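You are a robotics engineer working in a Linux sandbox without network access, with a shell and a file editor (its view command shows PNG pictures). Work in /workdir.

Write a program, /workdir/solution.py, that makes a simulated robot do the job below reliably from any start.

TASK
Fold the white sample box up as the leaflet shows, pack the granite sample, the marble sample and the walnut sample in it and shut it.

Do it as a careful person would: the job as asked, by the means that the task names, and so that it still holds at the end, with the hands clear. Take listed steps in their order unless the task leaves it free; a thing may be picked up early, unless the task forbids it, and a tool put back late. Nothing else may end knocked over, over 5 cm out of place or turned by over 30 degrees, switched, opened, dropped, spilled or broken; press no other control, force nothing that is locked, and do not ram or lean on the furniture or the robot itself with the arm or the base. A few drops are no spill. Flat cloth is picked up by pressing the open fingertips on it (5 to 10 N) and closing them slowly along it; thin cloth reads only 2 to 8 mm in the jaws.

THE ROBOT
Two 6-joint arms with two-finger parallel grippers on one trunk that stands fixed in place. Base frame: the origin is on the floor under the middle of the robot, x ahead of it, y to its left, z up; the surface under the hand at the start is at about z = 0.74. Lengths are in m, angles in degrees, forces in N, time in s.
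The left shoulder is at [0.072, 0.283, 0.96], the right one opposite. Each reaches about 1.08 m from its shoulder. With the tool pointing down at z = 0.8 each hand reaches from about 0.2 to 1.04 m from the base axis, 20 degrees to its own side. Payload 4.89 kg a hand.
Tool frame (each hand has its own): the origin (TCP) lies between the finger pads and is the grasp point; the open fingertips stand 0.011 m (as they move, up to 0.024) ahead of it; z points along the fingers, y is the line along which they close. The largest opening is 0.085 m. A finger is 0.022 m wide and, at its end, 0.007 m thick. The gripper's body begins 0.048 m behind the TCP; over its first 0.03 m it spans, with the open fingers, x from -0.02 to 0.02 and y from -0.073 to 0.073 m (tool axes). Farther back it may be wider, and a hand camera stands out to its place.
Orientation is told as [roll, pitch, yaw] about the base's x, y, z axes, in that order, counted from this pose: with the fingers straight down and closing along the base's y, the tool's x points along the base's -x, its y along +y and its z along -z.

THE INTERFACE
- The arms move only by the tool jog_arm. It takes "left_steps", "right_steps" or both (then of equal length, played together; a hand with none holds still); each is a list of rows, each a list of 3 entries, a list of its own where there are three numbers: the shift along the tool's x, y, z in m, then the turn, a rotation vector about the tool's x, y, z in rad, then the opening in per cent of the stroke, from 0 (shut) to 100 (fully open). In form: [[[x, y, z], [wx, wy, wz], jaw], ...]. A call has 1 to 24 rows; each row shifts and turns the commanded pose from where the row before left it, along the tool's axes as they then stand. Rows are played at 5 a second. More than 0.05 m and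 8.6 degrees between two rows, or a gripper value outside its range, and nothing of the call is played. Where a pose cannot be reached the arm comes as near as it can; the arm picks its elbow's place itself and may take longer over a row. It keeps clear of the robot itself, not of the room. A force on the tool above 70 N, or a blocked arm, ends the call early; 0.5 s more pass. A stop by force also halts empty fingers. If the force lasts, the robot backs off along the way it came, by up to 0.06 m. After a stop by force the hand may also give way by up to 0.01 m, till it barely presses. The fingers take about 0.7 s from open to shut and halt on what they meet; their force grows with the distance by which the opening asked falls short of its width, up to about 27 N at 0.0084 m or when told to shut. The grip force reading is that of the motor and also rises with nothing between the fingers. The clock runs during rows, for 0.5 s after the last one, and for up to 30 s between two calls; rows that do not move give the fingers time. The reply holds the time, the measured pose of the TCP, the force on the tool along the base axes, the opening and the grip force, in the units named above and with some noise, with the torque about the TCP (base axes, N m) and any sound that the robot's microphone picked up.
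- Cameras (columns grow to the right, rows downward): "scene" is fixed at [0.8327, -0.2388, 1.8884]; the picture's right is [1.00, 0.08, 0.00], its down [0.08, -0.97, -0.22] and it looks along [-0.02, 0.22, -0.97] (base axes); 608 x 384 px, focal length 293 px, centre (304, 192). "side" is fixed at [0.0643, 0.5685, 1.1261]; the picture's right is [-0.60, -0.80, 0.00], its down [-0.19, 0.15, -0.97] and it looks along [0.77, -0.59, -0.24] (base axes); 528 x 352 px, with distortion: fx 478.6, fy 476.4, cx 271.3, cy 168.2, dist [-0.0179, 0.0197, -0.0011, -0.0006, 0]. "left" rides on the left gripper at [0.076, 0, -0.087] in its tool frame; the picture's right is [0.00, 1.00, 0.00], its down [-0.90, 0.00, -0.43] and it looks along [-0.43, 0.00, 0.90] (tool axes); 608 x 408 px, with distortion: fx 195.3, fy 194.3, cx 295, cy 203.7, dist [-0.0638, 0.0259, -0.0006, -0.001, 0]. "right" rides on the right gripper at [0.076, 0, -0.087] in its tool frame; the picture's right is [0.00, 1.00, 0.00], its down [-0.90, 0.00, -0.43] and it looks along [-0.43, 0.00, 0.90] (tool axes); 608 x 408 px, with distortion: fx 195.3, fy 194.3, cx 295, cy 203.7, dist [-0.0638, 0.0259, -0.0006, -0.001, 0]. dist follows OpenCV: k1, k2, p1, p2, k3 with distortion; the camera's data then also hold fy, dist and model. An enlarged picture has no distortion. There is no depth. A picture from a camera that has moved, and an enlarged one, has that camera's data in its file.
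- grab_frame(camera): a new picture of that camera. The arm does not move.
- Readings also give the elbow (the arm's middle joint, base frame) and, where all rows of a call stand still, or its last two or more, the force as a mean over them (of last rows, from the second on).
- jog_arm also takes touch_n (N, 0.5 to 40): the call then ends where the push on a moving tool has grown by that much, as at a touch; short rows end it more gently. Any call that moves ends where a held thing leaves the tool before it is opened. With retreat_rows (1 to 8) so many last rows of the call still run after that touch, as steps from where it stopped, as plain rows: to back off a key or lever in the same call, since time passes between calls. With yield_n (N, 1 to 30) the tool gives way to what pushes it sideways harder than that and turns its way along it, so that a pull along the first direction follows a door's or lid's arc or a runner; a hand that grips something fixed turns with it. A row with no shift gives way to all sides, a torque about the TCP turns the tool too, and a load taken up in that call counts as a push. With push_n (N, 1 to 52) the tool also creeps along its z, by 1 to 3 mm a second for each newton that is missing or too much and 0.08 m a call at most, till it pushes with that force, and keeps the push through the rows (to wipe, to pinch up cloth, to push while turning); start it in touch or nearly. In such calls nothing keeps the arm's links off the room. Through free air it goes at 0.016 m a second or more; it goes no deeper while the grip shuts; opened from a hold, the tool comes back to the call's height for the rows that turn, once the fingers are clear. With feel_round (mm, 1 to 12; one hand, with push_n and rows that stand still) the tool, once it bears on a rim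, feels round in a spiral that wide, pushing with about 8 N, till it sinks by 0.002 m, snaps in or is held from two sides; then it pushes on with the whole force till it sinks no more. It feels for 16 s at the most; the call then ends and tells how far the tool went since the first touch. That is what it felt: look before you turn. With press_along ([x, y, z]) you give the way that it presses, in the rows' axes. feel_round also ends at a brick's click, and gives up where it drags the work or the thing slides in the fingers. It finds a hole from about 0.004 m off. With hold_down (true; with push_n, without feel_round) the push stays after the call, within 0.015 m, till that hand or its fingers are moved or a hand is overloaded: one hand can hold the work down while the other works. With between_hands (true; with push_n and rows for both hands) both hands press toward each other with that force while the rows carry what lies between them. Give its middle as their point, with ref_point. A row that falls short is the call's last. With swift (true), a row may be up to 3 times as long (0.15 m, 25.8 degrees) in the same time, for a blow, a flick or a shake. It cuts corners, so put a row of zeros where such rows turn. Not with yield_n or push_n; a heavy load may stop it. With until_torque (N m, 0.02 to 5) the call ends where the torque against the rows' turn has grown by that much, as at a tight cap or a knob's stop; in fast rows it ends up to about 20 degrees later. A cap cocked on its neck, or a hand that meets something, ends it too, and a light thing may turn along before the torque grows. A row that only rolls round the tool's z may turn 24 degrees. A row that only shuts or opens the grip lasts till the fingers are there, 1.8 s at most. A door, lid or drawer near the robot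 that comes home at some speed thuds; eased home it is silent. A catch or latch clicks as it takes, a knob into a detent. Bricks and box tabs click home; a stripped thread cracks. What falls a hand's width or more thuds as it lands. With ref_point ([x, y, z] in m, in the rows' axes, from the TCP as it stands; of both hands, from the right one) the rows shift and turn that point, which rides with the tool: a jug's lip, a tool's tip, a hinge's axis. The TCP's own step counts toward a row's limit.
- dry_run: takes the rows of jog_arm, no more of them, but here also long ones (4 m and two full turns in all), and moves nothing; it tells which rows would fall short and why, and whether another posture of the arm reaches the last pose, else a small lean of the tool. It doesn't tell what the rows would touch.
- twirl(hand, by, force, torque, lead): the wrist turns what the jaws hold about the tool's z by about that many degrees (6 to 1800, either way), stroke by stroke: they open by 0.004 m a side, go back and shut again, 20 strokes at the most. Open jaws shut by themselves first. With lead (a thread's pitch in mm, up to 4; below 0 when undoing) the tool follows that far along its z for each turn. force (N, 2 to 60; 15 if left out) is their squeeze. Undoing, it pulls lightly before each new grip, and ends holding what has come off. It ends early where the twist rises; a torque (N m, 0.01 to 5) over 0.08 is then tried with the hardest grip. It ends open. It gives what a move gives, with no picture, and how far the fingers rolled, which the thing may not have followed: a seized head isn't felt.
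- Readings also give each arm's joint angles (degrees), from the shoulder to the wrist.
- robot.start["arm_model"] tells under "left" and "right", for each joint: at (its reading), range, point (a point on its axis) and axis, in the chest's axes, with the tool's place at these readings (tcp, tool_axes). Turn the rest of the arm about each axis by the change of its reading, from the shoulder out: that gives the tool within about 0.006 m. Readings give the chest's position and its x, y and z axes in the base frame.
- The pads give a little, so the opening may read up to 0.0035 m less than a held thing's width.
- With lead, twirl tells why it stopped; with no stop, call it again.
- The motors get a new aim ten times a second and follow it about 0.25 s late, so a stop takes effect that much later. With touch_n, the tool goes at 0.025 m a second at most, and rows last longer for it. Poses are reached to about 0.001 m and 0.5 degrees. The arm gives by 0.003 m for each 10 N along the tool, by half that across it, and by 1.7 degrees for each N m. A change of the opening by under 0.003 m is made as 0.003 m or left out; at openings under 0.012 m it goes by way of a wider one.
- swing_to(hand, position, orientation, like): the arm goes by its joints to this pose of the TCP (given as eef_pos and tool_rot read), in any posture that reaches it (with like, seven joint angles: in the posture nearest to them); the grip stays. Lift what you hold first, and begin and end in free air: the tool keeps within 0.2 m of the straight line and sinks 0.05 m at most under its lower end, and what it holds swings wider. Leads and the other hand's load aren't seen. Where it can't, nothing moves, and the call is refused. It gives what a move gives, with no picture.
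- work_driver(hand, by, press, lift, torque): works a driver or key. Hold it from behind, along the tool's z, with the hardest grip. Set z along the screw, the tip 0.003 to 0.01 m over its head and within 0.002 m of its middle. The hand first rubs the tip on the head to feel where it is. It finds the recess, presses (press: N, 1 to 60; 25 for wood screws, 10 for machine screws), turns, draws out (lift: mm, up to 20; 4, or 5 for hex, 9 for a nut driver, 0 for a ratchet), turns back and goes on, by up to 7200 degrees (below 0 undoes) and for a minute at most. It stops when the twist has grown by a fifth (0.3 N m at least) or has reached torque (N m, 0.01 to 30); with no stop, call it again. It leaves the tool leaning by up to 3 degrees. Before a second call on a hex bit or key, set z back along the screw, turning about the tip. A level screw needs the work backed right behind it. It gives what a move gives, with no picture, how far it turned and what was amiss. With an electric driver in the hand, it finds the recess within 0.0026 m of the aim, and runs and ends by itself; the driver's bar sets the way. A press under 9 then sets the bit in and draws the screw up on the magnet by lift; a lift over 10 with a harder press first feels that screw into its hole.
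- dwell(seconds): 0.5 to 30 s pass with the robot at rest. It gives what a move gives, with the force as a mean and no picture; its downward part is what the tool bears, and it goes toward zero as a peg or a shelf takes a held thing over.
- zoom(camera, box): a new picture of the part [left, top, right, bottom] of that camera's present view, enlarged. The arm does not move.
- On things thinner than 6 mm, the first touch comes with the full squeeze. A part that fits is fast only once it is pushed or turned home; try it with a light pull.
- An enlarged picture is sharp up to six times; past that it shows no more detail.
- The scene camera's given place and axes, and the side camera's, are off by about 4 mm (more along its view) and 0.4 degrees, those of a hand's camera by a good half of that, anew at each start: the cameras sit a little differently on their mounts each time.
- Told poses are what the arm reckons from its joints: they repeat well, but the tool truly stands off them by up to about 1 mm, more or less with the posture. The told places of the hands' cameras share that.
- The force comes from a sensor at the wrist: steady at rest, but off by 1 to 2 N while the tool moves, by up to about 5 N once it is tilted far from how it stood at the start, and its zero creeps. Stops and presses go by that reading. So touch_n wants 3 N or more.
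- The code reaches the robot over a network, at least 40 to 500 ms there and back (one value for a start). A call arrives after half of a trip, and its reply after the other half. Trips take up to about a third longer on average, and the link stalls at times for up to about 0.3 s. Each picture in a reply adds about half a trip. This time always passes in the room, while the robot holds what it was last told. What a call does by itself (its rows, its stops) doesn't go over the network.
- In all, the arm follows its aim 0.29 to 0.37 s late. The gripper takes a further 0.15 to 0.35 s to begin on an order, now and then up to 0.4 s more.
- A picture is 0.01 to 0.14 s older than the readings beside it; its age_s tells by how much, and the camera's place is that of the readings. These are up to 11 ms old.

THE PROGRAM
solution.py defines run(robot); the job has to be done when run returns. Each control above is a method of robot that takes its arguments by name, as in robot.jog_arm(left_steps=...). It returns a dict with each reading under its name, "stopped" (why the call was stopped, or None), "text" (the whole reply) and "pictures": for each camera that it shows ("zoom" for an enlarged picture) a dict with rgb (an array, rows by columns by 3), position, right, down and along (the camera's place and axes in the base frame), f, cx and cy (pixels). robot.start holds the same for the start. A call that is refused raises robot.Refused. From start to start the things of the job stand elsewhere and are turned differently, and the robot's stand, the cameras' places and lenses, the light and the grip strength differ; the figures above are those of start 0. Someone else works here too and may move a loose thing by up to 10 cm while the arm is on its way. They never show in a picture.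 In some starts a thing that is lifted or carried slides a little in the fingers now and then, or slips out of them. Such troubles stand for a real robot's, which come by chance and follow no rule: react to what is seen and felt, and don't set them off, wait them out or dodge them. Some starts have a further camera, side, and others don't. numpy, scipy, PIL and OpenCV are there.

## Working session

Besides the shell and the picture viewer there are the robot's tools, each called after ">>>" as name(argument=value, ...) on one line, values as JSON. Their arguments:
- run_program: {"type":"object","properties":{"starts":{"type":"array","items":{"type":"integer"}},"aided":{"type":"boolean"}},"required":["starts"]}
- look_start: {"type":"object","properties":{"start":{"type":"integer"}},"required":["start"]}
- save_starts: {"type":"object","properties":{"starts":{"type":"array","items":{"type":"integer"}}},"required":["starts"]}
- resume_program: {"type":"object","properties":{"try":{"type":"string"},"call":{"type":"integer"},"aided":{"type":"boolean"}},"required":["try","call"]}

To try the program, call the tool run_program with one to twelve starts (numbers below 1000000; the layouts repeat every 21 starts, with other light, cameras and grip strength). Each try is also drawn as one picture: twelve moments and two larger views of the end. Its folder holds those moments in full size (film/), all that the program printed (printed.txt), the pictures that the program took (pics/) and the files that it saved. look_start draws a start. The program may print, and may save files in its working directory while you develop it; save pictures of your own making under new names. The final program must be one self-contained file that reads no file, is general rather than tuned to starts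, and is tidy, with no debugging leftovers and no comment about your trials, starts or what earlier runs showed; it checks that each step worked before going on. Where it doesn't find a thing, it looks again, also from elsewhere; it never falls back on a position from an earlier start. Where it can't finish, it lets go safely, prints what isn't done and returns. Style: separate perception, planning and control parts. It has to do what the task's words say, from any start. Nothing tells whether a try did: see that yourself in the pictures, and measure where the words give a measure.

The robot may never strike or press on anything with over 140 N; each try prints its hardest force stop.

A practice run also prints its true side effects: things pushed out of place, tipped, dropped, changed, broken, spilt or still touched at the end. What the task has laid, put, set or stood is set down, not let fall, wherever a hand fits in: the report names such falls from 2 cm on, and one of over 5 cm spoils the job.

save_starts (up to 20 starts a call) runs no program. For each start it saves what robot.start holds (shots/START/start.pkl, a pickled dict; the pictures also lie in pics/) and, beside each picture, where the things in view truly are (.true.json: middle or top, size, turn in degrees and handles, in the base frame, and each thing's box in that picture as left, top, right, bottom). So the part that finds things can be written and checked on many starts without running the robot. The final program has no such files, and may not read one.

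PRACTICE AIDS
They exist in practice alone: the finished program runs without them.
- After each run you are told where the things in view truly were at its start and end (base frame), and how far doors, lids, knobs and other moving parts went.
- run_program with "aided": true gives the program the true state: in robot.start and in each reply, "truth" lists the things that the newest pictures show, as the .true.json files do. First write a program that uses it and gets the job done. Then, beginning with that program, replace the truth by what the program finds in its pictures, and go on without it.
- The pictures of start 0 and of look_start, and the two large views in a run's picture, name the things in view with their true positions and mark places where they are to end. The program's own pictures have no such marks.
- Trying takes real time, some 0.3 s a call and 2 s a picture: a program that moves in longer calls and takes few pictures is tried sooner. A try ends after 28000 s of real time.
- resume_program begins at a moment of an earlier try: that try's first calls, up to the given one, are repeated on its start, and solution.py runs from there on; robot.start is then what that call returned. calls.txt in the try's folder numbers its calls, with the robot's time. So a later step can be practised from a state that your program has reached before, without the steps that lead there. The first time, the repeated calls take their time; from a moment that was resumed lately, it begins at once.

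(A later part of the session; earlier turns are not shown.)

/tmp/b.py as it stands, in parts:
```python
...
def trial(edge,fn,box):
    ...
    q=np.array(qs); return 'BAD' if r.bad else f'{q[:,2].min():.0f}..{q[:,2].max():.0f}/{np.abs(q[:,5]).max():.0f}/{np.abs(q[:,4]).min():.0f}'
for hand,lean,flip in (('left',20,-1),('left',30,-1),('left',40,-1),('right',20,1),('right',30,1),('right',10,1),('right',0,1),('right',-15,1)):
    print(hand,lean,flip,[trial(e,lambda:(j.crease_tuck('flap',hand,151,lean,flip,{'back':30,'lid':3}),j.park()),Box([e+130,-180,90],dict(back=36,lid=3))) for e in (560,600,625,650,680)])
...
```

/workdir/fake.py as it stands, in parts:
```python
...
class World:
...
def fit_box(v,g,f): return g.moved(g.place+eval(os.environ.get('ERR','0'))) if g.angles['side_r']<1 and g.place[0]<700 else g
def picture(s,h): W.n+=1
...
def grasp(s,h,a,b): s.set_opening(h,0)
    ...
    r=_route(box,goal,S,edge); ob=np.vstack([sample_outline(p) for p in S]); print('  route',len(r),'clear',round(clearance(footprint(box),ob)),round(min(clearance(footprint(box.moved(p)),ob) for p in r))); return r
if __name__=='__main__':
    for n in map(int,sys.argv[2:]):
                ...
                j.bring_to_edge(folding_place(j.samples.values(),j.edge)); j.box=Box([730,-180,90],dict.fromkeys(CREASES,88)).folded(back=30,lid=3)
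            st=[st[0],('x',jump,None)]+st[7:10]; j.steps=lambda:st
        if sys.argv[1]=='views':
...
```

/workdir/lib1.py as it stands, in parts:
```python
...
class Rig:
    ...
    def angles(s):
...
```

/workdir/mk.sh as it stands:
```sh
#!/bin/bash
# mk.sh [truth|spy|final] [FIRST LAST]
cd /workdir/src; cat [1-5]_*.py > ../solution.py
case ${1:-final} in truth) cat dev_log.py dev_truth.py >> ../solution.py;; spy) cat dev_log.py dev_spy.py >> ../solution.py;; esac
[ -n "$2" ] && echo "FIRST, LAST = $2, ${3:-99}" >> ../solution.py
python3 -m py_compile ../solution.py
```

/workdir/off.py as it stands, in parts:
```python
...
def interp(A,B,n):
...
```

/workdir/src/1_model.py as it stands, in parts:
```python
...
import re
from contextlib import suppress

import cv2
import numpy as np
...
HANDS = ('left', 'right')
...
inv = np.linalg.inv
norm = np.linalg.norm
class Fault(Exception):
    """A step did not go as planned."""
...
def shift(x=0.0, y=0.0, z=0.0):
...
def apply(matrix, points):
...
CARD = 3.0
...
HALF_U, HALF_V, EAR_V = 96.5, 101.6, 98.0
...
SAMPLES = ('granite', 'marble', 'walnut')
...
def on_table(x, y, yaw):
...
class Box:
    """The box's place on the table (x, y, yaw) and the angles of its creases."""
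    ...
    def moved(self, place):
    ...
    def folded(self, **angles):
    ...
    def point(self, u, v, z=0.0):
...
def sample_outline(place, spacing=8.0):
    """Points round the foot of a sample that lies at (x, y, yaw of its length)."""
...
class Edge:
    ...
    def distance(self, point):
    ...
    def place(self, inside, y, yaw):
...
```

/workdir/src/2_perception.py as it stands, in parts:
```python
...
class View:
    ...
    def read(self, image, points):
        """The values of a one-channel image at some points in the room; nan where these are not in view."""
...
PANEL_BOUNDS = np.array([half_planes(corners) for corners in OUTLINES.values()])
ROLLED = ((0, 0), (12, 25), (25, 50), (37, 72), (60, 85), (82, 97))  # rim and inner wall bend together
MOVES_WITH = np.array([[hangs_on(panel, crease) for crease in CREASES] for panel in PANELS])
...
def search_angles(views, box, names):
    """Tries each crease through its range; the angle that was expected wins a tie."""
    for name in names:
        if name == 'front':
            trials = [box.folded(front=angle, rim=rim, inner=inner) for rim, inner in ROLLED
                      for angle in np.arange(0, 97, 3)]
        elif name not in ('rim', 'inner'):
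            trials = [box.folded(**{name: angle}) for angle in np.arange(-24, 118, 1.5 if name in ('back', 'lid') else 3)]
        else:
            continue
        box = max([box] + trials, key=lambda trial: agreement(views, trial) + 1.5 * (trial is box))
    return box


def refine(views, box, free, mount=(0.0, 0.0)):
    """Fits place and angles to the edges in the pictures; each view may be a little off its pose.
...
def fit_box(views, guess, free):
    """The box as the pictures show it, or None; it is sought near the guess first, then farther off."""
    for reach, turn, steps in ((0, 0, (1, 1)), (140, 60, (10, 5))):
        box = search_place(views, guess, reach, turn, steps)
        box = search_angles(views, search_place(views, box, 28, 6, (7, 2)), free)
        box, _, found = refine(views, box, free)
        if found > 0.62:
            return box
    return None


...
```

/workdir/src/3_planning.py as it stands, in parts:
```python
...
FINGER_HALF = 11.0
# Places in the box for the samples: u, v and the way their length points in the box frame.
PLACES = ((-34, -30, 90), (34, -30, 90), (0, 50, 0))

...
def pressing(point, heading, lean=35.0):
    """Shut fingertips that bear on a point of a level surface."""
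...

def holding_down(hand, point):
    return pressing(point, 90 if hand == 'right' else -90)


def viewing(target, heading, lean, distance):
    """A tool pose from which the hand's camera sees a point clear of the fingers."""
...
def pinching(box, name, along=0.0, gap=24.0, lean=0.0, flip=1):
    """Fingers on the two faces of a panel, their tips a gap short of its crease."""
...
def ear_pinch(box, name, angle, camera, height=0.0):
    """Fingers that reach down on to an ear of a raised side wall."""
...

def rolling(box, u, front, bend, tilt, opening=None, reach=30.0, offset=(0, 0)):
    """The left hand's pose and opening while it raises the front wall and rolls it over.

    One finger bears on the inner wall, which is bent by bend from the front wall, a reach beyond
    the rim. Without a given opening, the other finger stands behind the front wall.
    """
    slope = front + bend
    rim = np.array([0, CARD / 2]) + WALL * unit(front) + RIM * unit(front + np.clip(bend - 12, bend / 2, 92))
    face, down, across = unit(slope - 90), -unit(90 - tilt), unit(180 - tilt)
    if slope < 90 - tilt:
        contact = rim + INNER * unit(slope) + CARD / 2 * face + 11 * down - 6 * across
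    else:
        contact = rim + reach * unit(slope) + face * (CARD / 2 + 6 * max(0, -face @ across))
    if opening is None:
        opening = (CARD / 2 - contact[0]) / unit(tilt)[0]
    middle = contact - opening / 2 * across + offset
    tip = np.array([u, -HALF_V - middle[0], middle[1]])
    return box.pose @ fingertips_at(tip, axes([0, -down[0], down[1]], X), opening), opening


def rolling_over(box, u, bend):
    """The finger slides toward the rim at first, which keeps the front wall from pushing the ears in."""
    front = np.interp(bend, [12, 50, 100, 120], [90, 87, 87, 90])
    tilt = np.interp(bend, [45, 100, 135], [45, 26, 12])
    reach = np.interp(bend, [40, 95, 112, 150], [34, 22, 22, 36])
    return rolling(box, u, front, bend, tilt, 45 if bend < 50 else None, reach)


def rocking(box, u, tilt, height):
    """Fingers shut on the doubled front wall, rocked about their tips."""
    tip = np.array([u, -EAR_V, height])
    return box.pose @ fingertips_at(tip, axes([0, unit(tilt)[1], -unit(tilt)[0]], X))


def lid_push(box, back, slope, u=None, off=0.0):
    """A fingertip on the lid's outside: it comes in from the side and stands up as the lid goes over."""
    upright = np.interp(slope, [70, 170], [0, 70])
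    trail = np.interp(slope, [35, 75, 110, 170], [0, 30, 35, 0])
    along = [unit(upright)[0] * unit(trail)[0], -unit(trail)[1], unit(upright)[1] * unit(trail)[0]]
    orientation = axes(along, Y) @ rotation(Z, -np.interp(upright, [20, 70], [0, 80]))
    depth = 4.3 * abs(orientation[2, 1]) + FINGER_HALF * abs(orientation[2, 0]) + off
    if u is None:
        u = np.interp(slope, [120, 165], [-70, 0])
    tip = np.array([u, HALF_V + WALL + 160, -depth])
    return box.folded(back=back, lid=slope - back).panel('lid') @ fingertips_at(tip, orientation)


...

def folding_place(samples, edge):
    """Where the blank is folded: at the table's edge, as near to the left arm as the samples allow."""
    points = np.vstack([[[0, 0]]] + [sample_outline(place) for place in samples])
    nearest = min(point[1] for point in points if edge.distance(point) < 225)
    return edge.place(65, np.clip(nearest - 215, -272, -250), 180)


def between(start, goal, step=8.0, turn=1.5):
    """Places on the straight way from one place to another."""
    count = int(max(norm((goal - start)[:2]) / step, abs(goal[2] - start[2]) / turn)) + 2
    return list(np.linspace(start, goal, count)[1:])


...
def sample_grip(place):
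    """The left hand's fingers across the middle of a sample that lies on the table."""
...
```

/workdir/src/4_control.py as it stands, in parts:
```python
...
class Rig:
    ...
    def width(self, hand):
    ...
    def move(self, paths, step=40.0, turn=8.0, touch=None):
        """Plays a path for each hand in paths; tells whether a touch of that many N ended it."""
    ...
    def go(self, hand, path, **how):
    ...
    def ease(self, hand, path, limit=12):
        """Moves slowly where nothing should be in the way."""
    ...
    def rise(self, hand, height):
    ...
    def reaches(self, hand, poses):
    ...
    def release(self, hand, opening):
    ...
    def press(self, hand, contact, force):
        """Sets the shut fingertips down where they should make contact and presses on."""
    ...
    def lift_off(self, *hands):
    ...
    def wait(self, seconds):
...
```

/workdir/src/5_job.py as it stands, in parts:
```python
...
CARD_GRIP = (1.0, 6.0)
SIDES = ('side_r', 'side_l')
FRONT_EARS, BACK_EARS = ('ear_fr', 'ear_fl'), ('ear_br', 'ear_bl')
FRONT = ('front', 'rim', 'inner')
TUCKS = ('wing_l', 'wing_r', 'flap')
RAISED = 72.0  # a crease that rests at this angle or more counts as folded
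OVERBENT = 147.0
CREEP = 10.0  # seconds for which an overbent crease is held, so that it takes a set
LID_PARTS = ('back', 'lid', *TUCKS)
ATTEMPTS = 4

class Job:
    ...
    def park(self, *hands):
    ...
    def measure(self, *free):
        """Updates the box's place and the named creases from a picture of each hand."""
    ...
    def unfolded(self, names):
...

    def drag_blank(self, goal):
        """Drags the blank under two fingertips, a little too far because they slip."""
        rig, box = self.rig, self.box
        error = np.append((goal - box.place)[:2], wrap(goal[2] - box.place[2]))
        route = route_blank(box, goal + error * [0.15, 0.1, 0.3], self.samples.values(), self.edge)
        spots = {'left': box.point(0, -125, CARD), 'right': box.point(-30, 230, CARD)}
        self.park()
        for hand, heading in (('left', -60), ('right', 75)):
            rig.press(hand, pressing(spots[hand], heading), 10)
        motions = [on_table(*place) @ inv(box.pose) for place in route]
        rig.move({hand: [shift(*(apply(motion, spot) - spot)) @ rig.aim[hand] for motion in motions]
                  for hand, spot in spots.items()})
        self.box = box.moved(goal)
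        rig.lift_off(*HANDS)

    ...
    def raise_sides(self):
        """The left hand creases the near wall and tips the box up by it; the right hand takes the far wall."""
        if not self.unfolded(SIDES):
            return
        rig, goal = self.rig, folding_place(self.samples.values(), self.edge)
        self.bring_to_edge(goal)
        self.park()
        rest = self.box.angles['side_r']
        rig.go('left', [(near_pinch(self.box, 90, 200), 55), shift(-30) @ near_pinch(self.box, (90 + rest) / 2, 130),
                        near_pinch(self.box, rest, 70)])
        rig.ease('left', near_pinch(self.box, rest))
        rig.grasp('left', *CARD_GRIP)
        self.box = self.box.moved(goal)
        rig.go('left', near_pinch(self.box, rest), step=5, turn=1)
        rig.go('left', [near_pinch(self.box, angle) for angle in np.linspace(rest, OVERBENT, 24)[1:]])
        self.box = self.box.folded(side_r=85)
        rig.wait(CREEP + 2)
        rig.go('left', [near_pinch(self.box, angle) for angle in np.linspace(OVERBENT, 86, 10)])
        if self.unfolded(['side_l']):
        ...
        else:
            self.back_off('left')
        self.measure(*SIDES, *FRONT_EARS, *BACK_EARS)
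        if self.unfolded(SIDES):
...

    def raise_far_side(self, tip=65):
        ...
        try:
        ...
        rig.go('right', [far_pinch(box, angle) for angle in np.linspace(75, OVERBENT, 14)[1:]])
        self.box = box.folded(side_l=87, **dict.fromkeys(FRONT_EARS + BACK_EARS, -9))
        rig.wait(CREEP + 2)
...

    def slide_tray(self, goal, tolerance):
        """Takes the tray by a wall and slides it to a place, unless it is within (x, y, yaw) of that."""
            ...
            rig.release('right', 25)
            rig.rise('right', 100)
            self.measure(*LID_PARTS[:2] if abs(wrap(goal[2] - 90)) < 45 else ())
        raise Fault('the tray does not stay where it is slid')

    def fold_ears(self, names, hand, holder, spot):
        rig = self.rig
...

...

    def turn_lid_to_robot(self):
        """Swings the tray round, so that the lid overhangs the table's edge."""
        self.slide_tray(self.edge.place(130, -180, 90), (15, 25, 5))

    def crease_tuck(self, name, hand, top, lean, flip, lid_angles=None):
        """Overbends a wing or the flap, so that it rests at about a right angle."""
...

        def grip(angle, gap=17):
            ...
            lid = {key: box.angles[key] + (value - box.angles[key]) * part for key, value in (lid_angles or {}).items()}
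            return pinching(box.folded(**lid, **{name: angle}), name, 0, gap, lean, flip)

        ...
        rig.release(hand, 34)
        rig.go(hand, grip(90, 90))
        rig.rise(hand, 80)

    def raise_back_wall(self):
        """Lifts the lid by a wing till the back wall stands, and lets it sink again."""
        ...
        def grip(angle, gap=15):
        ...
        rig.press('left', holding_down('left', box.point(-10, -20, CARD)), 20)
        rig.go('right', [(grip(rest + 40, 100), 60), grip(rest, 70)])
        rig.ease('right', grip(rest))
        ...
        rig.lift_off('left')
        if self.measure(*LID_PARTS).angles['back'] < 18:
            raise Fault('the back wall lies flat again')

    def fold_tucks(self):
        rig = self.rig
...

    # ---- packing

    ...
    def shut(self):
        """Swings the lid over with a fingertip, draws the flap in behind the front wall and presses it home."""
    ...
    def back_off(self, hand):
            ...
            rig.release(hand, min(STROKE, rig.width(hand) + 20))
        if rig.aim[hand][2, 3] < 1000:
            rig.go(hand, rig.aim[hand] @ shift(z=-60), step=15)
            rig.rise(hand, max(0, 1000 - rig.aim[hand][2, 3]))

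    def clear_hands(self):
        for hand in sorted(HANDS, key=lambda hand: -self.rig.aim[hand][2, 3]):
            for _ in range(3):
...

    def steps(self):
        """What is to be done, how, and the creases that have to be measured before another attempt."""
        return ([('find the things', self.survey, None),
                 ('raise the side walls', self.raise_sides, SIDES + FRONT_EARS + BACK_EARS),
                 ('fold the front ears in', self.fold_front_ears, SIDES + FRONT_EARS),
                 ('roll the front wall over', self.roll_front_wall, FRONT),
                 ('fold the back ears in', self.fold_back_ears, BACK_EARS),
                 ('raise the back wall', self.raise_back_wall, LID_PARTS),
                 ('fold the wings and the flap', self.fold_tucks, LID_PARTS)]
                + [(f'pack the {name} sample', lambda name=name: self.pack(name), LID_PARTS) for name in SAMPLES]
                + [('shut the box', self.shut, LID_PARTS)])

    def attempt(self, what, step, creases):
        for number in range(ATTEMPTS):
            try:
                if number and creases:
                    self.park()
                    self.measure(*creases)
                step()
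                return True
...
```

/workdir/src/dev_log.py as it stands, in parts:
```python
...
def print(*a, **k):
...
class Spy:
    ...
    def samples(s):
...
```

```bash
cd /workdir && cp -r src /tmp/src_043 && python3 - <<'E'
import re
def sub(f,a,b,n=1):
    s=open(f).read(); assert s.count(a)>=1,(f,a); open(f,'w').write(s.replace(a,b) if n==0 else s.replace(a,b,n))
J='src/5_job.py'; P='src/3_planning.py'; C='src/4_control.py'; V='src/2_perception.py'
s=open(J).read()
a=s.index('    def fold_ears('); b=s.index('    def turn_lid_to_robot')
s=s[:a]+'''    def fold_ear(self, name):
        rig = self.rig
        if not self.unfolded([name]):
            return
        self.slide_tray(folding_place(self.samples.values(), self.edge), (15, 40, 8))
        box, camera = self.box, -1 if name.endswith('r') else 1
        rest = box.angles[name]
        hand, holder = self.hold_down(name)
        rig.go(hand, [(ear_pinch(box, name, rest, camera, 70), 38), ear_pinch(box, name, rest, camera, 35)])
        rig.ease(hand, ear_pinch(box, name, rest, camera))
        rig.grasp(hand, *CARD_GRIP)
        rig.go(hand, [ear_pinch(box, name, angle, camera) for angle in np.linspace(rest, 145, 22)[1:]])
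        self.box = box.folded(**{name: 85})
        rig.wait(CREEP)
        rig.go(hand, [ear_pinch(box, name, angle, camera) for angle in np.linspace(145, 85, 9)[1:]])
        rig.release(hand, 25)
        rig.go(hand, ear_pinch(box, name, 85, camera, 70))
        self.let_go(hand, holder)
        self.measure(name)
        if self.unfolded([name]):
            raise Fault('it does not stay in')

    def roll_front_wall(self):
        """Raises the front wall, rolls it over the ears and clicks its tabs home."""
        rig = self.rig
        if not rig.clicks:
            self.slide_tray(folding_place(self.samples.values(), self.edge), (6, 40, 2.5))
            hand, holder = self.hold_down('front')
            self.double_front_wall()
            self.lock_tabs()
            rig.release(hand, 22)
            rig.go(hand, rocking(self.box, 0, 70))
            self.let_go(hand, holder)
        if not rig.clicks:
            raise Fault('the tabs did not click home')
        self.box = self.box.folded(**LOCKED)
        self.measure()

    def double_front_wall(self):
        """Takes the wall up from where it rests; lying flat, it is hooked by its overhanging corner."""
        rig, box = self.rig, self.box
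        front, bend = box.angles['front'], box.angles['rim'] + box.angles['inner']
        if not self.unfolded(FRONT):
            rig.go('left', [(rocking(box, 0, 110), 34), rocking(box, 0, 60)])
            rig.ease('left', rocking(box, 0, 14))
            return
        if bend < 55:
            rig.go('left', [hooking(box, front, bend, offset) for offset in ((25, 80), (18, 25))])
            rig.ease('left', [hooking(box, front, bend, offset) for offset in ((14, -6), (0, -6))])
            rig.go('left', [hooking(box, angle, max(bend, min(angle, 12))) for angle in np.arange(front, 67, 5)]
                   + [rolling(box, 68, 12, 48, 20), rolling(box, 72, 12, 47, 45)]
                   + [rolling(box, angle, 12, 45, 45, 34) for angle in (76, 80, 85, 90)])
        else:
            rig.go('left', [rolling(box, 90, 12, 45, 45, 34, offset) for offset in ((45, 60), (45, 10))])
            rig.go('left', [rolling(box, 90, 12, 45, 45, 34, offset) for offset in ((45, -15), (0, -15))], step=8)
        rig.go('left', [rolling_over(box, angle) for angle in range(22, 156, 7)])
        self.box = box.folded(**LOCKED)

    def lock_tabs(self):
        """Rocks the shut fingers on the doubled wall: that walks the tabs over the floor, then into their slots."""
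        rig, strokes = self.rig, ((8, 13), (0, 12))
        for attempt in range(16):
            for tilt, height in strokes:
                rig.go('left', [(rocking(self.box, tilt, height), 0)] * 2, turn=5)
            if rig.clicks or rig.width('left') < 2 * CARD:
                return
            lift = 3 * (attempt // 4)
            doubled = rig.width('left') < 3 * CARD + 2
            strokes = ((10, 15 + lift), (-12 - lift, 8), (0, 9)) if doubled else ((-14, 10), (2, 14 + lift))

'''+s[b:]
open(J,'w').write(s)
sub(J,'''    def drag_blank(self, goal):''','''    def hold_down(self, crease):
        """Sets a hand down on the box; returns the hand that is to fold the crease, and the one that holds."""
        holder, u, v, heading, lean = HOLDS[crease]
        self.park()
        self.rig.press(holder, pressing(self.box.point(u, v, CARD), heading, lean), 20)
        return HANDS[holder == 'left'], holder

    def let_go(self, hand, holder):
        self.rig.rise(hand, 80)
        self.park(hand)
        self.rig.lift_off(holder)

    def drag_blank(self, goal):''')
sub(J,'''        rig.go(hand, grip(90, 90))
        rig.rise(hand, 80)
''','''        rig.go(hand, grip(90, 90))
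''')
sub(J,'''        self.park()
        rig.press('left', holding_down('left', box.point(-10, -20, CARD)), 20)
        rig.go('right', [(grip(rest + 40''','''        hand, holder = self.hold_down('back')
        rig.go('right', [(grip(rest + 40''')
s=open(J).read()
a=s.index("        rig.go('right', [(grip(rest + 40"); b=s.index("        if self.measure(*LID_PARTS).angles['back'] < 18")
s=s[:a]+s[a:b].replace("        rig.rise('right', 100)\n        rig.lift_off('left')\n","        self.let_go(hand, holder)\n").replace("'right'","hand")+s[b:]
a=s.index('    def fold_tucks'); b=s.index('    # ---- packing')
s=s[:a]+'''    def fold_tuck(self, name):
        if not self.unfolded([name]):
            return
        self.turn_lid_to_robot()
        if name == 'flap':
            self.park()
            self.crease_tuck(name, 'right', 151, 5, {'back': 30, 'lid': 3})
            self.rig.rise('right', 80)
        else:
            hand, holder = self.hold_down(name)
            self.crease_tuck(name, hand, 149, -22)
            self.let_go(hand, holder)
        self.measure(*LID_PARTS)
        if self.unfolded([name]):
            raise Fault('it does not stay up')

'''+s[b:]
a=s.index('    def steps(self)'); b=s.index('    def attempt(')
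s=s[:a]+'''    def steps(self):
        """What is to be done, how, and the creases that have to be measured before another attempt."""
        def ear(what, name):
            return f'fold the {what} ear in', partial(self.fold_ear, name), (*SIDES, name)

        def tuck(what, name):
            return f'fold the {what} up', partial(self.fold_tuck, name), LID_PARTS

        return [('find the things', self.survey, ()),
                ('raise the side walls', self.raise_sides, SIDES + EARS),
                ear('right front', 'ear_fr'), ear('left front', 'ear_fl'),
                ('roll the front wall over', self.roll_front_wall, ('front',)),
                ear('right back', 'ear_br'), ear('left back', 'ear_bl'),
                ('raise the back wall', self.raise_back_wall, LID_PARTS),
                tuck('left wing', 'wing_l'), tuck('right wing', 'wing_r'), tuck('flap', 'flap'),
                *[(f'pack the {name} sample', partial(self.pack, name), LID_PARTS) for name in SAMPLES],
                ('shut the box', self.shut, LID_PARTS)]

'''+s[b:]
open(J,'w').write(s)
sub(J,'def crease_tuck(self, name, hand, top, lean, flip, lid_angles=None)','def crease_tuck(self, name, hand, top, lean, lid_angles=None)')
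sub(J,'name, 0, gap, lean, flip)','name, 0, gap, lean)')
sub(J,"FRONT_EARS, BACK_EARS = ('ear_fr', 'ear_fl'), ('ear_br', 'ear_bl')","EARS = ('ear_fr', 'ear_fl', 'ear_br', 'ear_bl')")
sub(J,"*FRONT_EARS, *BACK_EARS","*EARS"); sub(J,"FRONT_EARS + BACK_EARS","EARS")
sub(J,"TUCKS = ('wing_l', 'wing_r', 'flap')\n","LID_PARTS = ('back', 'lid', 'wing_l', 'wing_r', 'flap')\nLOCKED = {'front': 89, 'rim': 82, 'inner': 97, 'side_r': 89, 'side_l': 89, 'ear_fr': 90, 'ear_fl': 90}\n")
sub(J,"LID_PARTS = ('back', 'lid', *TUCKS)\nATTEMPTS = 4","ATTEMPTS = 7")
sub(J,'''        if rig.aim[hand][2, 3] < 1000:
            rig.go(hand, rig.aim[hand] @ shift(z=-60), step=15)
            rig.rise(hand, max(0, 1000 - rig.aim[hand][2, 3]))
''','''        if rig.aim[hand][2, 3] < 1000:
            with suppress(OutOfReach):
                rig.go(hand, rig.aim[hand] @ shift(z=-60), step=15)
            with suppress(OutOfReach):
                rig.rise(hand, max(0, 1000 - rig.aim[hand][2, 3]))
''')
sub('src/1_model.py','from contextlib import suppress\n','from contextlib import suppress\nfrom functools import partial\n')
sub(P,'''def holding_down(hand, point):
    return pressing(point, 90 if hand == 'right' else -90)


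''','')
sub(P,'''# Places in the box for''','''# While a crease is folded, the other hand holds the box down: that hand, u, v, its heading and its lean.
HOLDS = {
    'ear_fr': ('right', -10, 30, 90, 35),
    'ear_fl': ('left', 20, -172, -45, 58),
    'front': ('right', -10, 30, 90, 35),
    'ear_br': ('left', 0, -20, -90, 35),
    'ear_bl': ('left', 0, -20, -90, 35),
    'back': ('left', -10, -20, -90, 35),
    'wing_l': ('left', 30, -55, -90, 35),
    'wing_r': ('right', -30, -55, 90, 35),
}
ROLLING_U = 40.0
# Places in the box for''')
sub(P,'def rolling(box, u, front, bend, tilt, opening=None, reach=30.0, offset=(0, 0)):','def rolling(box, front, bend, tilt, opening=None, reach=30.0, offset=(0, 0), u=ROLLING_U):')
sub(P,'''def rolling_over(box, u, bend):''','''def hooking(box, front, bend, offset=(0, 0)):
    """Shut fingers under the front wall; they move in from its corner as it rises."""
    return rolling(box, front, bend, 50, 0, offset=offset, u=np.interp(front, [15, 65], [84, ROLLING_U]))


def rolling_over(box, bend):''')
sub(P,'return rolling(box, u, front, bend, tilt, 45','return rolling(box, front, bend, tilt, 45')
sub(P,'def rocking(box, u, tilt, height):','def rocking(box, tilt, height):'); sub(P,'tip = np.array([u, -EAR_V, height])','tip = np.array([ROLLING_U, -EAR_V, height])')
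sub(V,"(37, 72), (60, 85), (82, 97))","(37, 72), (82, 97))")
sub(V,'''        elif name not in ('rim', 'inner'):
            trials = [box.folded(**{name: angle}) for angle in np.arange(-24, 118, 1.5 if name in ('back', 'lid') else 3)]
        else:
            continue
''','''        else:
            trials = [box.folded(**{name: angle}) for angle in np.arange(-24, 118, 1.5 if name in ('back', 'lid') else 3)]
''')
sub(V,'''        box, _, found = refine(views, box, free)
        if found > 0.62:
            return box
''','''        fitted, _, found = refine(views, box, free)
        if found > 0.62:
            return box.moved(fitted.place).folded(**{name: fitted.angles[name] for name in free})
''')
E
sed -i 's/st\[7:10\]/st[11:14]/' fake.py
for e in 560 600 650 680; do echo EDGE $e; EDGE=$e python3 fake.py all 5; done
```

```text
EDGE 560
start 5
  route 29 clear 92 95
  BAD ('left', "['look:1017', 'measure:1046']") 16 [ 27.  41. 114. 212.  77. 175.] [589. -67. 875.]
  BAD ('left', "['park:1021', 'hold_down:1069']") 885 [ 33.  21.  99. 152.  81. 175.] [ 548. -111. 1008.]
  BAD ('left', "['hold_down:1070', 'fold_ear:1181']") 730 [-49.  -9. 113. 102.  90. 175.] [ 429.  643. 1042.]
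  BAD ('left', "['crease_tuck:1258', 'fold_tuck:1301']") 0 [ -5.  30. 145. 198.  23.  55.] [463.  97. 889.]
  slide walnut [1019.  129.  -38.] [-96.  29.   0.]
The samples are packed and the box is shut.
  t 822 calls 223 pics 42
EDGE 600
start 5
  route 27 clear 92 98
  BAD ('left', "['look:1017', 'measure:1046']") 10 [ 25.  43. 109. 209.  75. 175.] [629. -67. 875.]
  BAD ('left', "['park:1021', 'hold_down:1069']") 875 [ 31.  24.  94. 149.  79. 175.] [ 586. -111. 1008.]
  BAD ('left', "['hold_down:1070', 'fold_ear:1181']") 731 [-49.  -9. 112. 102.  90. 175.] [ 430.  643. 1042.]
  slide walnut [1019.  129.  -38.] [-96.  29.   0.]
The samples are packed and the box is shut.
  t 821 calls 223 pics 42
EDGE 650
start 5
  route 18 clear 92 96
  BAD ('left', "['look:1017', 'measure:1046']") 4 [ 23.  46. 102. 204.  74. 175.] [679. -67. 875.]
  BAD ('left', "['park:1021', 'hold_down:1069']") 864 [ 29.  28.  87. 145.  78. 175.] [ 634. -111. 1008.]
  BAD ('left', "['hold_down:1070', 'fold_ear:1181']") 730 [-49.  -8. 112. 102.  90. 175.] [ 432.  644. 1043.]
  BAD ('left', "['pack:1363', 'attempt:1446']") 51 [35. 91.  2. 91. 98. 34.] [ 804. -214.  827.]
  BAD ('left', "['pack:1364', 'attempt:1446']") 59 [35. 90.  2. 92. 98. 34.] [ 804. -214.  822.]
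  BAD ('left', "['pack:1367', 'attempt:1446']") 88 [35. 91.  2. 98. 98. 34.] [ 804. -214.  772.]
  BAD ('left', "['pack:1369', 'attempt:1446']") 95 [35. 90.  2. 95. 98. 34.] [ 804. -214.  802.]
  slide walnut [1019.  129.  -38.] [-96.  29.   0.]
  BAD ('right', "['shut:1388', 'attempt:1446']") 0 [ 5. 76.  8. 64. 88. 95.] [ 857. -210.  836.]
The samples are packed and the box is shut.
  t 818 calls 222 pics 42
EDGE 680
start 5
  route 15 clear 92 97
  BAD ('left', "['raise_sides:1117', 'attempt:1446']") 62 [ 23.  94.   2.  50.  33. 113.] [ 683. -204.  764.]
  BAD ('left', "['raise_sides:1120', 'attempt:1446']") 62 [ 23.  94.   2.  50.  33. 113.] [ 683. -204.  764.]
  BAD ('left', "['look:1017', 'measure:1046']") 43 [ 23.  47.  97. 200.  75. 175.] [707. -71. 881.]
  BAD ('left', "['park:1021', 'hold_down:1069']") 858 [ 28.  31.  83. 143.  77. 175.] [ 663. -111. 1008.]
  BAD ('left', "['hold_down:1070', 'fold_ear:1181']") 731 [-49.  -8. 112. 102.  90. 175.] [ 433.  644. 1043.]
  BAD ('left', "['crease_tuck:1261', 'fold_tuck:1301']") 73 [ 44.  85.   2.  40. 121.  28.] [ 602. -119.  848.]
  BAD ('left', "['crease_tuck:1264', 'fold_tuck:1301']") 61 [ 44.  84.   2.  42. 120.  28.] [ 603. -119.  849.]
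  BAD ('left', "['pack:1363', 'attempt:1446']") 24 [32. 92.  2. 91. 97. 29.] [ 829. -191.  827.]
  BAD ('left', "['pack:1364', 'attempt:1446']") 286 [34. 88.  2. 90. 98. 33.] [ 834. -214.  822.]
  BAD ('left', "['pack:1367', 'attempt:1446']") 276 [34. 90.  2. 95. 98. 33.] [ 834. -214.  772.]
  BAD ('left', "['pack:1369', 'attempt:1446']") 279 [34. 89.  2. 92. 98. 33.] [ 834. -214.  802.]
  BAD ('left', "['look:1017', 'locate_samples:1056']") 27 [32. 89.  2. 85. 97. 30.] [ 831. -181.  883.]
  slide walnut [1019.  129.  -38.] [-96.  29.   0.]
  BAD ('right', "['shut:1387', 'attempt:1446']") 82 [ 5. 82.  2. 60. 89. 95.] [ 884. -210.  850.]
  BAD ('right', "['shut:1388', 'attempt:1446']") 210 [ 5. 89.  2. 48. 88. 94.] [ 884. -210.  847.]
  BAD ('right', "['shut:1389', 'attempt:1446']") 879 [ -1. 112.   2. -66.  86. 100.] [ 893. -210.  824.]
  BAD ('right', "['shut:1391', 'attempt:1446']") 768 [  6.  32. 143. -66.  91.  96.] [ 864. -210.  827.]
  BAD ('right', "['shut:1393', 'attempt:1446']") 837 [  5.  27. 148. -66.  90.  95.] [ 869. -210.  818.]
  BAD ('right', "['look:1017', 'measure:1046']") 881 [  4.  12. 155. -66.  89.  90.] [ 856. -211.  933.]
The samples are packed and the box is shut.
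  BAD ('right', "['park:1021', 'attempt:1446']") 142 [-154.  -95.  109.  163.  -97.  -17.] [ 628. -260. 1030.]
  t 819 calls 222 pics 42
```

```bash
cd /workdir && python3 - <<'E'
def sub(f,a,b,n=1):
    s=open(f).read(); assert s.count(a)>=1,(f,a); open(f,'w').write(s.replace(a,b,n))
sub('src/5_job.py','''        self.rig.lift_off(holder)
''','''        self.rig.lift_off(holder)
        self.park(holder)
''')
E
cat > /tmp/c.py <<'E'
exec(open('/tmp/b.py').read().split('for hand,lean')[0])
def put(u,v,t):
    p=shift(z=CARD) @ sample_grip(np.append(j.box.point(u, v)[:2], j.box.place[2] + t)); j.rig.go('left',[shift(y=200,z=57)@p,shift(z=57)@p,p,shift(z=90)@p])
for inside,y in ((130,-180),(118,-180),(118,-160)):
  print(inside,y)
  for s in ((-34,-30,90),(-20,-27,90),(-18,35,90),(25,-48,0),(35,-48,0),(0,50,0)):
    print('  ',s,[trial(e,lambda:put(*s),Box([e+inside,y,90])) for e in (600,650,665,680)])
  def sh():
    j.turn_lid_to_robot=lambda:0; j.measure=lambda *a:0; j.shut()
  print('   shut',[trial(e,sh,Box([e+inside,y,90],dict(back=33))) for e in (560,600,650,665,680)])
for n in range(20):
    W=World(n); print(n,{k:v.round().tolist() for k,v in W.S.items()}, 'ymin',min(sample_outline(p)[:,1].min() for p in W.S.values()).round())
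E
python3 /tmp/c.py
```

```text
130 -180
   (-34, -30, 90) ['27..119/49/88', 'BAD', 'BAD', 'BAD']
   (-20, -27, 90) ['33..119/49/88', 'BAD', 'BAD', 'BAD']
   (-18, 35, 90) ['51..122/49/88', '38..120/49/88', '33..119/49/88', '27..119/49/88']
   (25, -48, 0) ['35..116/76/75', 'BAD', 'BAD', 'BAD']
   (35, -48, 0) ['38..116/77/75', '9..114/78/75', 'BAD', 'BAD']
   (0, 50, 0) ['57..120/72/76', '45..118/73/76', '40..117/74/76', '35..117/74/76']
   shut ['52..135/107/28', '38..129/108/25', 'BAD', 'BAD', 'BAD']
118 -180
   (-34, -30, 90) ['31..120/49/88', 'BAD', 'BAD', 'BAD']
   (-20, -27, 90) ['37..120/49/88', '15..118/49/88', 'BAD', 'BAD']
   (-18, 35, 90) ['53..123/49/88', '41..120/49/88', '37..120/49/88', '32..119/49/88']
   (25, -48, 0) ['40..116/76/75', '15..115/77/75', 'BAD', 'BAD']
   (35, -48, 0) ['42..116/77/75', '20..115/78/75', 'BAD', 'BAD']
   (0, 50, 0) ['60..121/72/76', '48..119/73/76', '44..118/74/76', '39..117/74/76']
   shut ['56..136/107/29', '43..131/108/26', '16..124/109/23', 'BAD', 'BAD']
118 -160
   (-34, -30, 90) ['38..120/49/88', '16..118/49/88', 'BAD', 'BAD']
   (-20, -27, 90) ['43..120/49/88', '25..118/49/88', '17..117/49/88', 'BAD']
   (-18, 35, 90) ['58..123/49/88', '47..120/49/88', '43..120/49/88', '38..119/49/88']
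   (25, -48, 0) ['44..116/78/75', '24..115/78/75', '13..114/79/75', 'BAD']
   (35, -48, 0) ['46..116/78/75', '28..115/79/75', '19..114/79/75', 'BAD']
   (0, 50, 0) ['64..121/74/76', '52..118/75/76', '48..118/75/75', '44..117/75/75']
   shut ['54..138/110/27', '41..132/110/24', '10..126/111/21', 'BAD', 'BAD']
0 {'granite': [737.0, 133.0, 118.0], 'marble': [952.0, 314.0, 177.0], 'walnut': [856.0, 210.0, -46.0]} ymin 83.0
1 {'granite': [755.0, 101.0, -84.0], 'marble': [840.0, 200.0, 184.0], 'walnut': [992.0, 34.0, -14.0]} ymin 1.0
2 {'granite': [692.0, 131.0, 236.0], 'marble': [974.0, 199.0, 37.0], 'walnut': [985.0, 42.0, 220.0]} ymin -4.0
3 {'granite': [697.0, 199.0, 185.0], 'marble': [714.0, 104.0, 92.0], 'walnut': [938.0, 98.0, 217.0]} ymin 53.0
4 {'granite': [818.0, 231.0, 47.0], 'marble': [791.0, 68.0, 75.0], 'walnut': [919.0, 37.0, -76.0]} ymin -12.0
5 {'granite': [743.0, 199.0, -35.0], 'marble': [848.0, 154.0, -87.0], 'walnut': [1019.0, 129.0, -38.0]} ymin 84.0
6 {'granite': [672.0, 248.0, -67.0], 'marble': [786.0, 291.0, 11.0], 'walnut': [988.0, 239.0, 216.0]} ymin 194.0
7 {'granite': [731.0, 86.0, 49.0], 'marble': [1000.0, 19.0, 145.0], 'walnut': [878.0, 24.0, 205.0]} ymin -25.0
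8 {'granite': [863.0, 18.0, 128.0], 'marble': [873.0, 203.0, 160.0], 'walnut': [997.0, 64.0, 260.0]} ymin -31.0
9 {'granite': [660.0, 168.0, 17.0], 'marble': [778.0, 126.0, 208.0], 'walnut': [931.0, 78.0, 243.0]} ymin 28.0
10 {'granite': [682.0, 89.0, -74.0], 'marble': [802.0, 189.0, 73.0], 'walnut': [917.0, 185.0, 158.0]} ymin 40.0
11 {'granite': [806.0, 97.0, 205.0], 'marble': [949.0, 191.0, 102.0], 'walnut': [972.0, 99.0, -6.0]} ymin 58.0
12 {'granite': [722.0, 50.0, 239.0], 'marble': [953.0, -18.0, 177.0], 'walnut': [839.0, 107.0, -55.0]} ymin -43.0
13 {'granite': [915.0, 69.0, 96.0], 'marble': [1035.0, -47.0, -86.0], 'walnut': [821.0, 56.0, -79.0]} ymin -93.0
14 {'granite': [773.0, 212.0, -88.0], 'marble': [700.0, 0.0, -76.0], 'walnut': [883.0, 36.0, 266.0]} ymin -49.0
15 {'granite': [683.0, 180.0, 80.0], 'marble': [877.0, 125.0, 255.0], 'walnut': [1014.0, 125.0, 212.0]} ymin 76.0
16 {'granite': [684.0, 203.0, -37.0], 'marble': [932.0, 206.0, 196.0], 'walnut': [829.0, 132.0, -84.0]} ymin 85.0
17 {'granite': [807.0, 148.0, 60.0], 'marble': [766.0, 41.0, 18.0], 'walnut': [902.0, 141.0, 68.0]} ymin 6.0
18 {'granite': [664.0, 147.0, -74.0], 'marble': [775.0, 114.0, 207.0], 'walnut': [893.0, 174.0, -48.0]} ymin 74.0
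19 {'granite': [732.0, 122.0, 250.0], 'marble': [925.0, 119.0, 248.0], 'walnut': [1047.0, 215.0, -27.0]} ymin 69.0
```

```bash
cd /workdir && python3 - <<'E'
def sub(f,a,b,n=1):
    s=open(f).read(); assert s.count(a)>=1,(f,a); open(f,'w').write(s.replace(a,b,n))
J='src/5_job.py'; P='src/3_planning.py'
sub(P,'((-34, -30, 90), (34, -30, 90), (0, 50, 0))','((-23, -30, 90), (45, -30, 90), (11, 52, 0))')
s=open(P).read()
a=s.index('def folding_place'); b=s.index('def between')
s=s[:a]+'''def rightmost(samples, edge, depth):
    """The least y, up to 0, that the samples take up within some depth from the table's edge."""
    points = np.vstack([np.empty((0, 2))] + [sample_outline(place) for place in samples])
    return points[edge.distance(points) < depth, 1].min(initial=0)


def folding_place(samples, edge):
    """Where the blank is folded: at the table's edge, as near to the left arm as the samples allow."""
    return edge.place(65, np.clip(rightmost(samples, edge, 225) - 215, -272, -250), 180)


def packing_place(samples, edge):
    """Where the tray is packed: its lid overhangs the table's edge and both arms reach its front."""
    return edge.place(118, np.clip(rightmost(samples, edge, 260) - 135, -220, -170), 82)


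'''+s[b:]
a=s.index('def lid_push')
s=s[:a]+'''def tuck_pinch(box, name, lean, flip, angle, gap=17.0):
    """Fingers on a wing or the flap at an angle; the lid is kept from rising with the flap."""
    rest = box.angles[name]
    if name == 'flap':
        box = box.folded(**{part: np.interp(angle, [min(rest, 90), 100], [box.angles[part], end])
                            for part, end in (('back', 30), ('lid', 3))})
    return pinching(box.folded(**{name: angle}), name, 0, gap, lean, flip)


'''+s[a:]
open(P,'w').write(s)
sub(P,"ROLLING_U = 40.0\n","ROLLING_U = 40.0\n# Ways to take the flap, the best first: hand, lean and flip.\nFLAP_GRIPS = (('left', 20, -1), ('right', 20, 1), ('left', 35, -1), ('right', 5, 1))\n")
sub(J,"self.edge.place(130, -180, 90), (15, 25, 5)","packing_place(self.samples.values(), self.edge), (9, 60, 5)")
s=open(J).read()
a=s.index('    def crease_tuck'); b=s.index('    def raise_back_wall')
s=s[:a]+s[b:]
a=s.index('    def fold_tuck'); b=s.index('    # ---- packing')
s=s[:a]+'''    def crease_tuck(self, name, hand, grip):
        """Overbends a wing or the flap, so that it rests at about a right angle."""
        rig, rest = self.rig, self.box.angles[name]
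        rig.go(hand, [(shift(z=40) @ grip(rest, 90), 68), grip(rest, 60)])
        rig.ease(hand, grip(rest))
        rig.grasp(hand, *CARD_GRIP)
        rig.go(hand, [grip(angle) for angle in np.linspace(rest, 150, 24)[1:]])
        self.box = self.box.folded(**{name: 88})
        rig.wait(CREEP)
        rig.go(hand, [grip(angle) for angle in np.linspace(150, 90, 9)[1:]])
        rig.release(hand, 34)
        rig.go(hand, grip(90, 90))

    def crease_wing(self, name):
        hand, holder = self.hold_down(name)
        self.crease_tuck(name, hand, partial(tuck_pinch, self.box, name, -22, 1))
        self.let_go(hand, holder)

    def crease_flap(self):
        self.park()
        rest = self.box.angles['flap']
        for hand, lean, flip in FLAP_GRIPS:
            grip = partial(tuck_pinch, self.box, 'flap', lean, flip)
            if self.rig.reaches(hand, [shift(z=40) @ grip(rest, 90)] + [grip(angle) for angle in np.linspace(rest, 157, 8)]):
                self.crease_tuck('flap', hand, grip)
                self.rig.rise(hand, 80)
                return
        raise Fault('neither hand reaches it')

    def fold_tuck(self, name):
        if not self.unfolded([name]):
            return
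        self.turn_lid_to_robot()
        if name == 'flap':
            self.crease_flap()
        else:
            self.crease_wing(name)
        self.measure(*LID_PARTS)
        if self.unfolded([name]):
            raise Fault('it does not stay up')

'''+s[b:]
open(J,'w').write(s)
sub('fake.py',"q[2]<8:","q[2]<(3 if dry else float(os.environ.get('QMIN',8))):")
sub('fake.py',"if __name__","_ct=Job.crease_tuck\ndef ct(s,name,hand,grip):\n    if name=='flap': print('  flap',hand,grip.args[2:])\n    _ct(s,name,hand,grip)\nJob.crease_tuck=ct\nif __name__")
E
for e in 560 600 625 650 665; do echo EDGE $e; QMIN=20 EDGE=$e python3 fake.py all 5; done
```

```text
EDGE 560
start 5
  route 29 clear 92 95
  BAD ('left', "['crease_tuck:1295', 'crease_wing:1307']") 0 [ -2.  45. 135. 214.  15.  68.] [487.  63. 869.]
  flap left (20, -1)
  slide walnut [1019.  129.  -38.] [-96.  29.   0.]
The samples are packed and the box is shut.
  t 855 calls 230 pics 42
EDGE 600
start 5
  route 27 clear 92 98
  BAD ('left', "['crease_tuck:1295', 'crease_wing:1307']") 0 [ -1.  46. 129. 209.  15.  69.] [527.  63. 869.]
  flap left (20, -1)
  slide walnut [1019.  129.  -38.] [-96.  29.   0.]
The samples are packed and the box is shut.
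  t 854 calls 230 pics 42
EDGE 625
start 5
  route 21 clear 92 96
  BAD ('left', "['crease_tuck:1295', 'crease_wing:1307']") 0 [ -1.  46. 125. 206.  15.  69.] [552.  63. 869.]
  flap right (20, 1)
  slide walnut [1019.  129.  -38.] [-96.  29.   0.]
The samples are packed and the box is shut.
  t 851 calls 229 pics 42
EDGE 650
start 5
  route 18 clear 92 96
  BAD ('left', "['crease_tuck:1295', 'crease_wing:1307']") 0 [ -1.  47. 121. 203.  15.  69.] [577.  63. 869.]
  flap right (20, 1)
  slide walnut [1019.  129.  -38.] [-96.  29.   0.]
The samples are packed and the box is shut.
  t 851 calls 229 pics 42
EDGE 665
start 5
  route 16 clear 92 97
  BAD ('left', "['raise_sides:1138', 'attempt:1472']") 0 [ 23.  85.  16.  61.  33. 113.] [ 668. -204.  764.]
  BAD ('left', "['raise_sides:1141', 'attempt:1472']") 0 [ 23.  85.  16.  61.  33. 113.] [ 668. -204.  764.]
  flap right (20, 1)
  BAD ('left', "['pack:1389', 'attempt:1472']") 0 [ 33.  77.  15. 106.  96.  25.] [ 804. -196.  827.]
  BAD ('left', "['pack:1390', 'attempt:1472']") 0 [ 33.  77.  16. 107.  96.  25.] [ 804. -196.  822.]
  BAD ('left', "['pack:1393', 'attempt:1472']") 0 [ 33.  79.  19. 112.  96.  25.] [ 804. -196.  772.]
  BAD ('left', "['pack:1395', 'attempt:1472']") 0 [ 33.  78.  17. 109.  96.  25.] [ 804. -196.  802.]
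  slide walnut [1019.  129.  -38.] [-96.  29.   0.]
  BAD ('right', "['shut:1414', 'attempt:1472']") 0 [  4.  70.  20.  71.  86. 102.] [ 853. -210.  845.]
The samples are packed and the box is shut.
  t 853 calls 231 pics 42
```

```bash
cd /workdir && cat > /tmp/c.py <<'E'
exec(open('/tmp/b.py').read().split('for hand,lean')[0])
for name,hand in (('wing_r','left'),('wing_l','right')):
  for lean in (-38,-30,-22,-14,-6):
    def f():
        j.crease_tuck(name,hand,partial(tuck_pinch,j.box,name,lean,1)); j.rig.rise(hand,80); j.park()
    b=Box([718,-170,82],dict(back=36)); g=tuck_pinch(b,name,lean,1,0)
    print(name,lean,[trial(e,f,Box([e+118,-170,82],dict(back=36))) for e in (560,600,650,665)],'wrist',apply(g,[0,0,-250]),'cam',apply(g,[76,0,-87]),'cam150',apply(tuck_pinch(b,name,lean,1,150),[76,0,-87]))
E
python3 /tmp/c.py
```

```text
wing_r -38 ['78..147/96/31', '75..142/95/31', '68..136/94/32', '66..134/93/32'] wrist [416. 201. 923.] cam [424.  23. 899.] cam150 [426. -87. 922.]
wing_r -30 ['69..145/94/23', '64..139/93/24', '58..132/92/24', '55..130/91/24'] wrist [444. 218. 904.] cam [432.  39. 895.] cam150 [ 434. -103.  925.]
wing_r -22 ['BAD', 'BAD', 'BAD', '41..126/89/15'] wrist [474. 231. 884.] cam [441.  54. 889.] cam150 [ 444. -119.  926.]
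wing_r -14 ['BAD', 'BAD', 'BAD', 'BAD'] wrist [505. 239. 862.] cam [453.  68. 883.] cam150 [ 456. -134.  926.]
wing_r -6 ['BAD', 'BAD', 'BAD', 'BAD'] wrist [536. 241. 840.] cam [465.  79. 875.] cam150 [ 469. -147.  923.]
wing_l -38 ['BAD', '108..161/53/21', '101..153/61/21', '98..151/64/21'] wrist [ 325. -443.  923.] cam [ 382. -274.  899.] cam150 [ 414. -169.  922.]
wing_l -30 ['107..163/53/19', '102..157/53/17', '94..149/53/17', '92..146/53/17'] wrist [ 348. -468.  904.] cam [ 385. -292.  895.] cam150 [ 427. -156.  925.]
wing_l -22 ['101..155/53/19', '95..150/53/16', '87..144/53/13', '84..142/53/13'] wrist [ 373. -488.  884.] cam [ 390. -309.  889.] cam150 [ 441. -144.  926.]
wing_l -14 ['96..146/53/22', '89..140/53/18', '80..134/53/14', '77..133/53/13'] wrist [ 400. -504.  862.] cam [ 397. -326.  883.] cam150 [ 456. -133.  926.]
wing_l -6 ['90..137/53/25', '83..131/53/21', '73..124/53/17', '70..121/53/16'] wrist [ 430. -515.  840.] cam [ 406. -340.  875.] cam150 [ 472. -124.  923.]
```

```bash
cd /workdir && python3 - <<'E'
def sub(f,a,b,n=1):
    s=open(f).read(); assert s.count(a)>=1,(f,a); open(f,'w').write(s.replace(a,b,n))
J='src/5_job.py'; P='src/3_planning.py'
sub(J,"partial(tuck_pinch, self.box, name, -22, 1)","partial(tuck_pinch, self.box, name, WING_LEANS[name], 1)")
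sub(P,"ROLLING_U = 40.0\n","ROLLING_U = 40.0\nWING_LEANS = {'wing_l': -22, 'wing_r': -30}\n")
sub(J,'''        motions = [on_table(*place) @ inv(box.pose) for place in route]
        rig.move({hand: [shift(*(apply(motion, spot) - spot)) @ rig.aim[hand] for motion in motions]
                  for hand, spot in spots.items()})
        self.box = box.moved(goal)
''','''        seen = fit_box([self.picture(hand) for hand in HANDS], box, ())
        if seen and norm((seen.place - box.place)[:2]) < 15:
            motions = [on_table(*place) @ inv(box.pose) for place in route]
            rig.move({hand: [shift(*(apply(motion, spot) - spot)) @ rig.aim[hand] for motion in motions]
                      for hand, spot in spots.items()})
            self.box = box.moved(goal)
''')
E
for e in 560 650; do EDGE=$e python3 fake.py all 4; done; python3 fake.py all 0 13 14 19; ./mk.sh spy
```

```text
start 4
  route 27 clear 36 32
  flap left (20, -1)
The samples are packed and the box is shut.
  t 836 calls 224 pics 43
start 4
  route 27 clear 36 32
  flap right (20, 1)
The samples are packed and the box is shut.
  t 837 calls 224 pics 43
start 0
  route 27 clear 65 72
  flap left (20, -1)
The samples are packed and the box is shut.
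  t 835 calls 223 pics 43
start 13
  route 22 clear 49 54
  flap left (20, -1)
  slide marble [1035.  -47.  -86.] [-141.  206.    0.]
The samples are packed and the box is shut.
  t 856 calls 231 pics 44
start 14
  route 29 clear 24 18
  flap right (20, 1)
The samples are packed and the box is shut.
  t 836 calls 224 pics 43
start 19
  route 21 clear 10 16
  flap right (20, 1)
  slide marble [925. 119. 248.] [-66.  23.   0.]
  slide walnut [1047.  215.  -27.] [-98.  20.   0.]
The samples are packed and the box is shut.
  t 873 calls 236 pics 45
```

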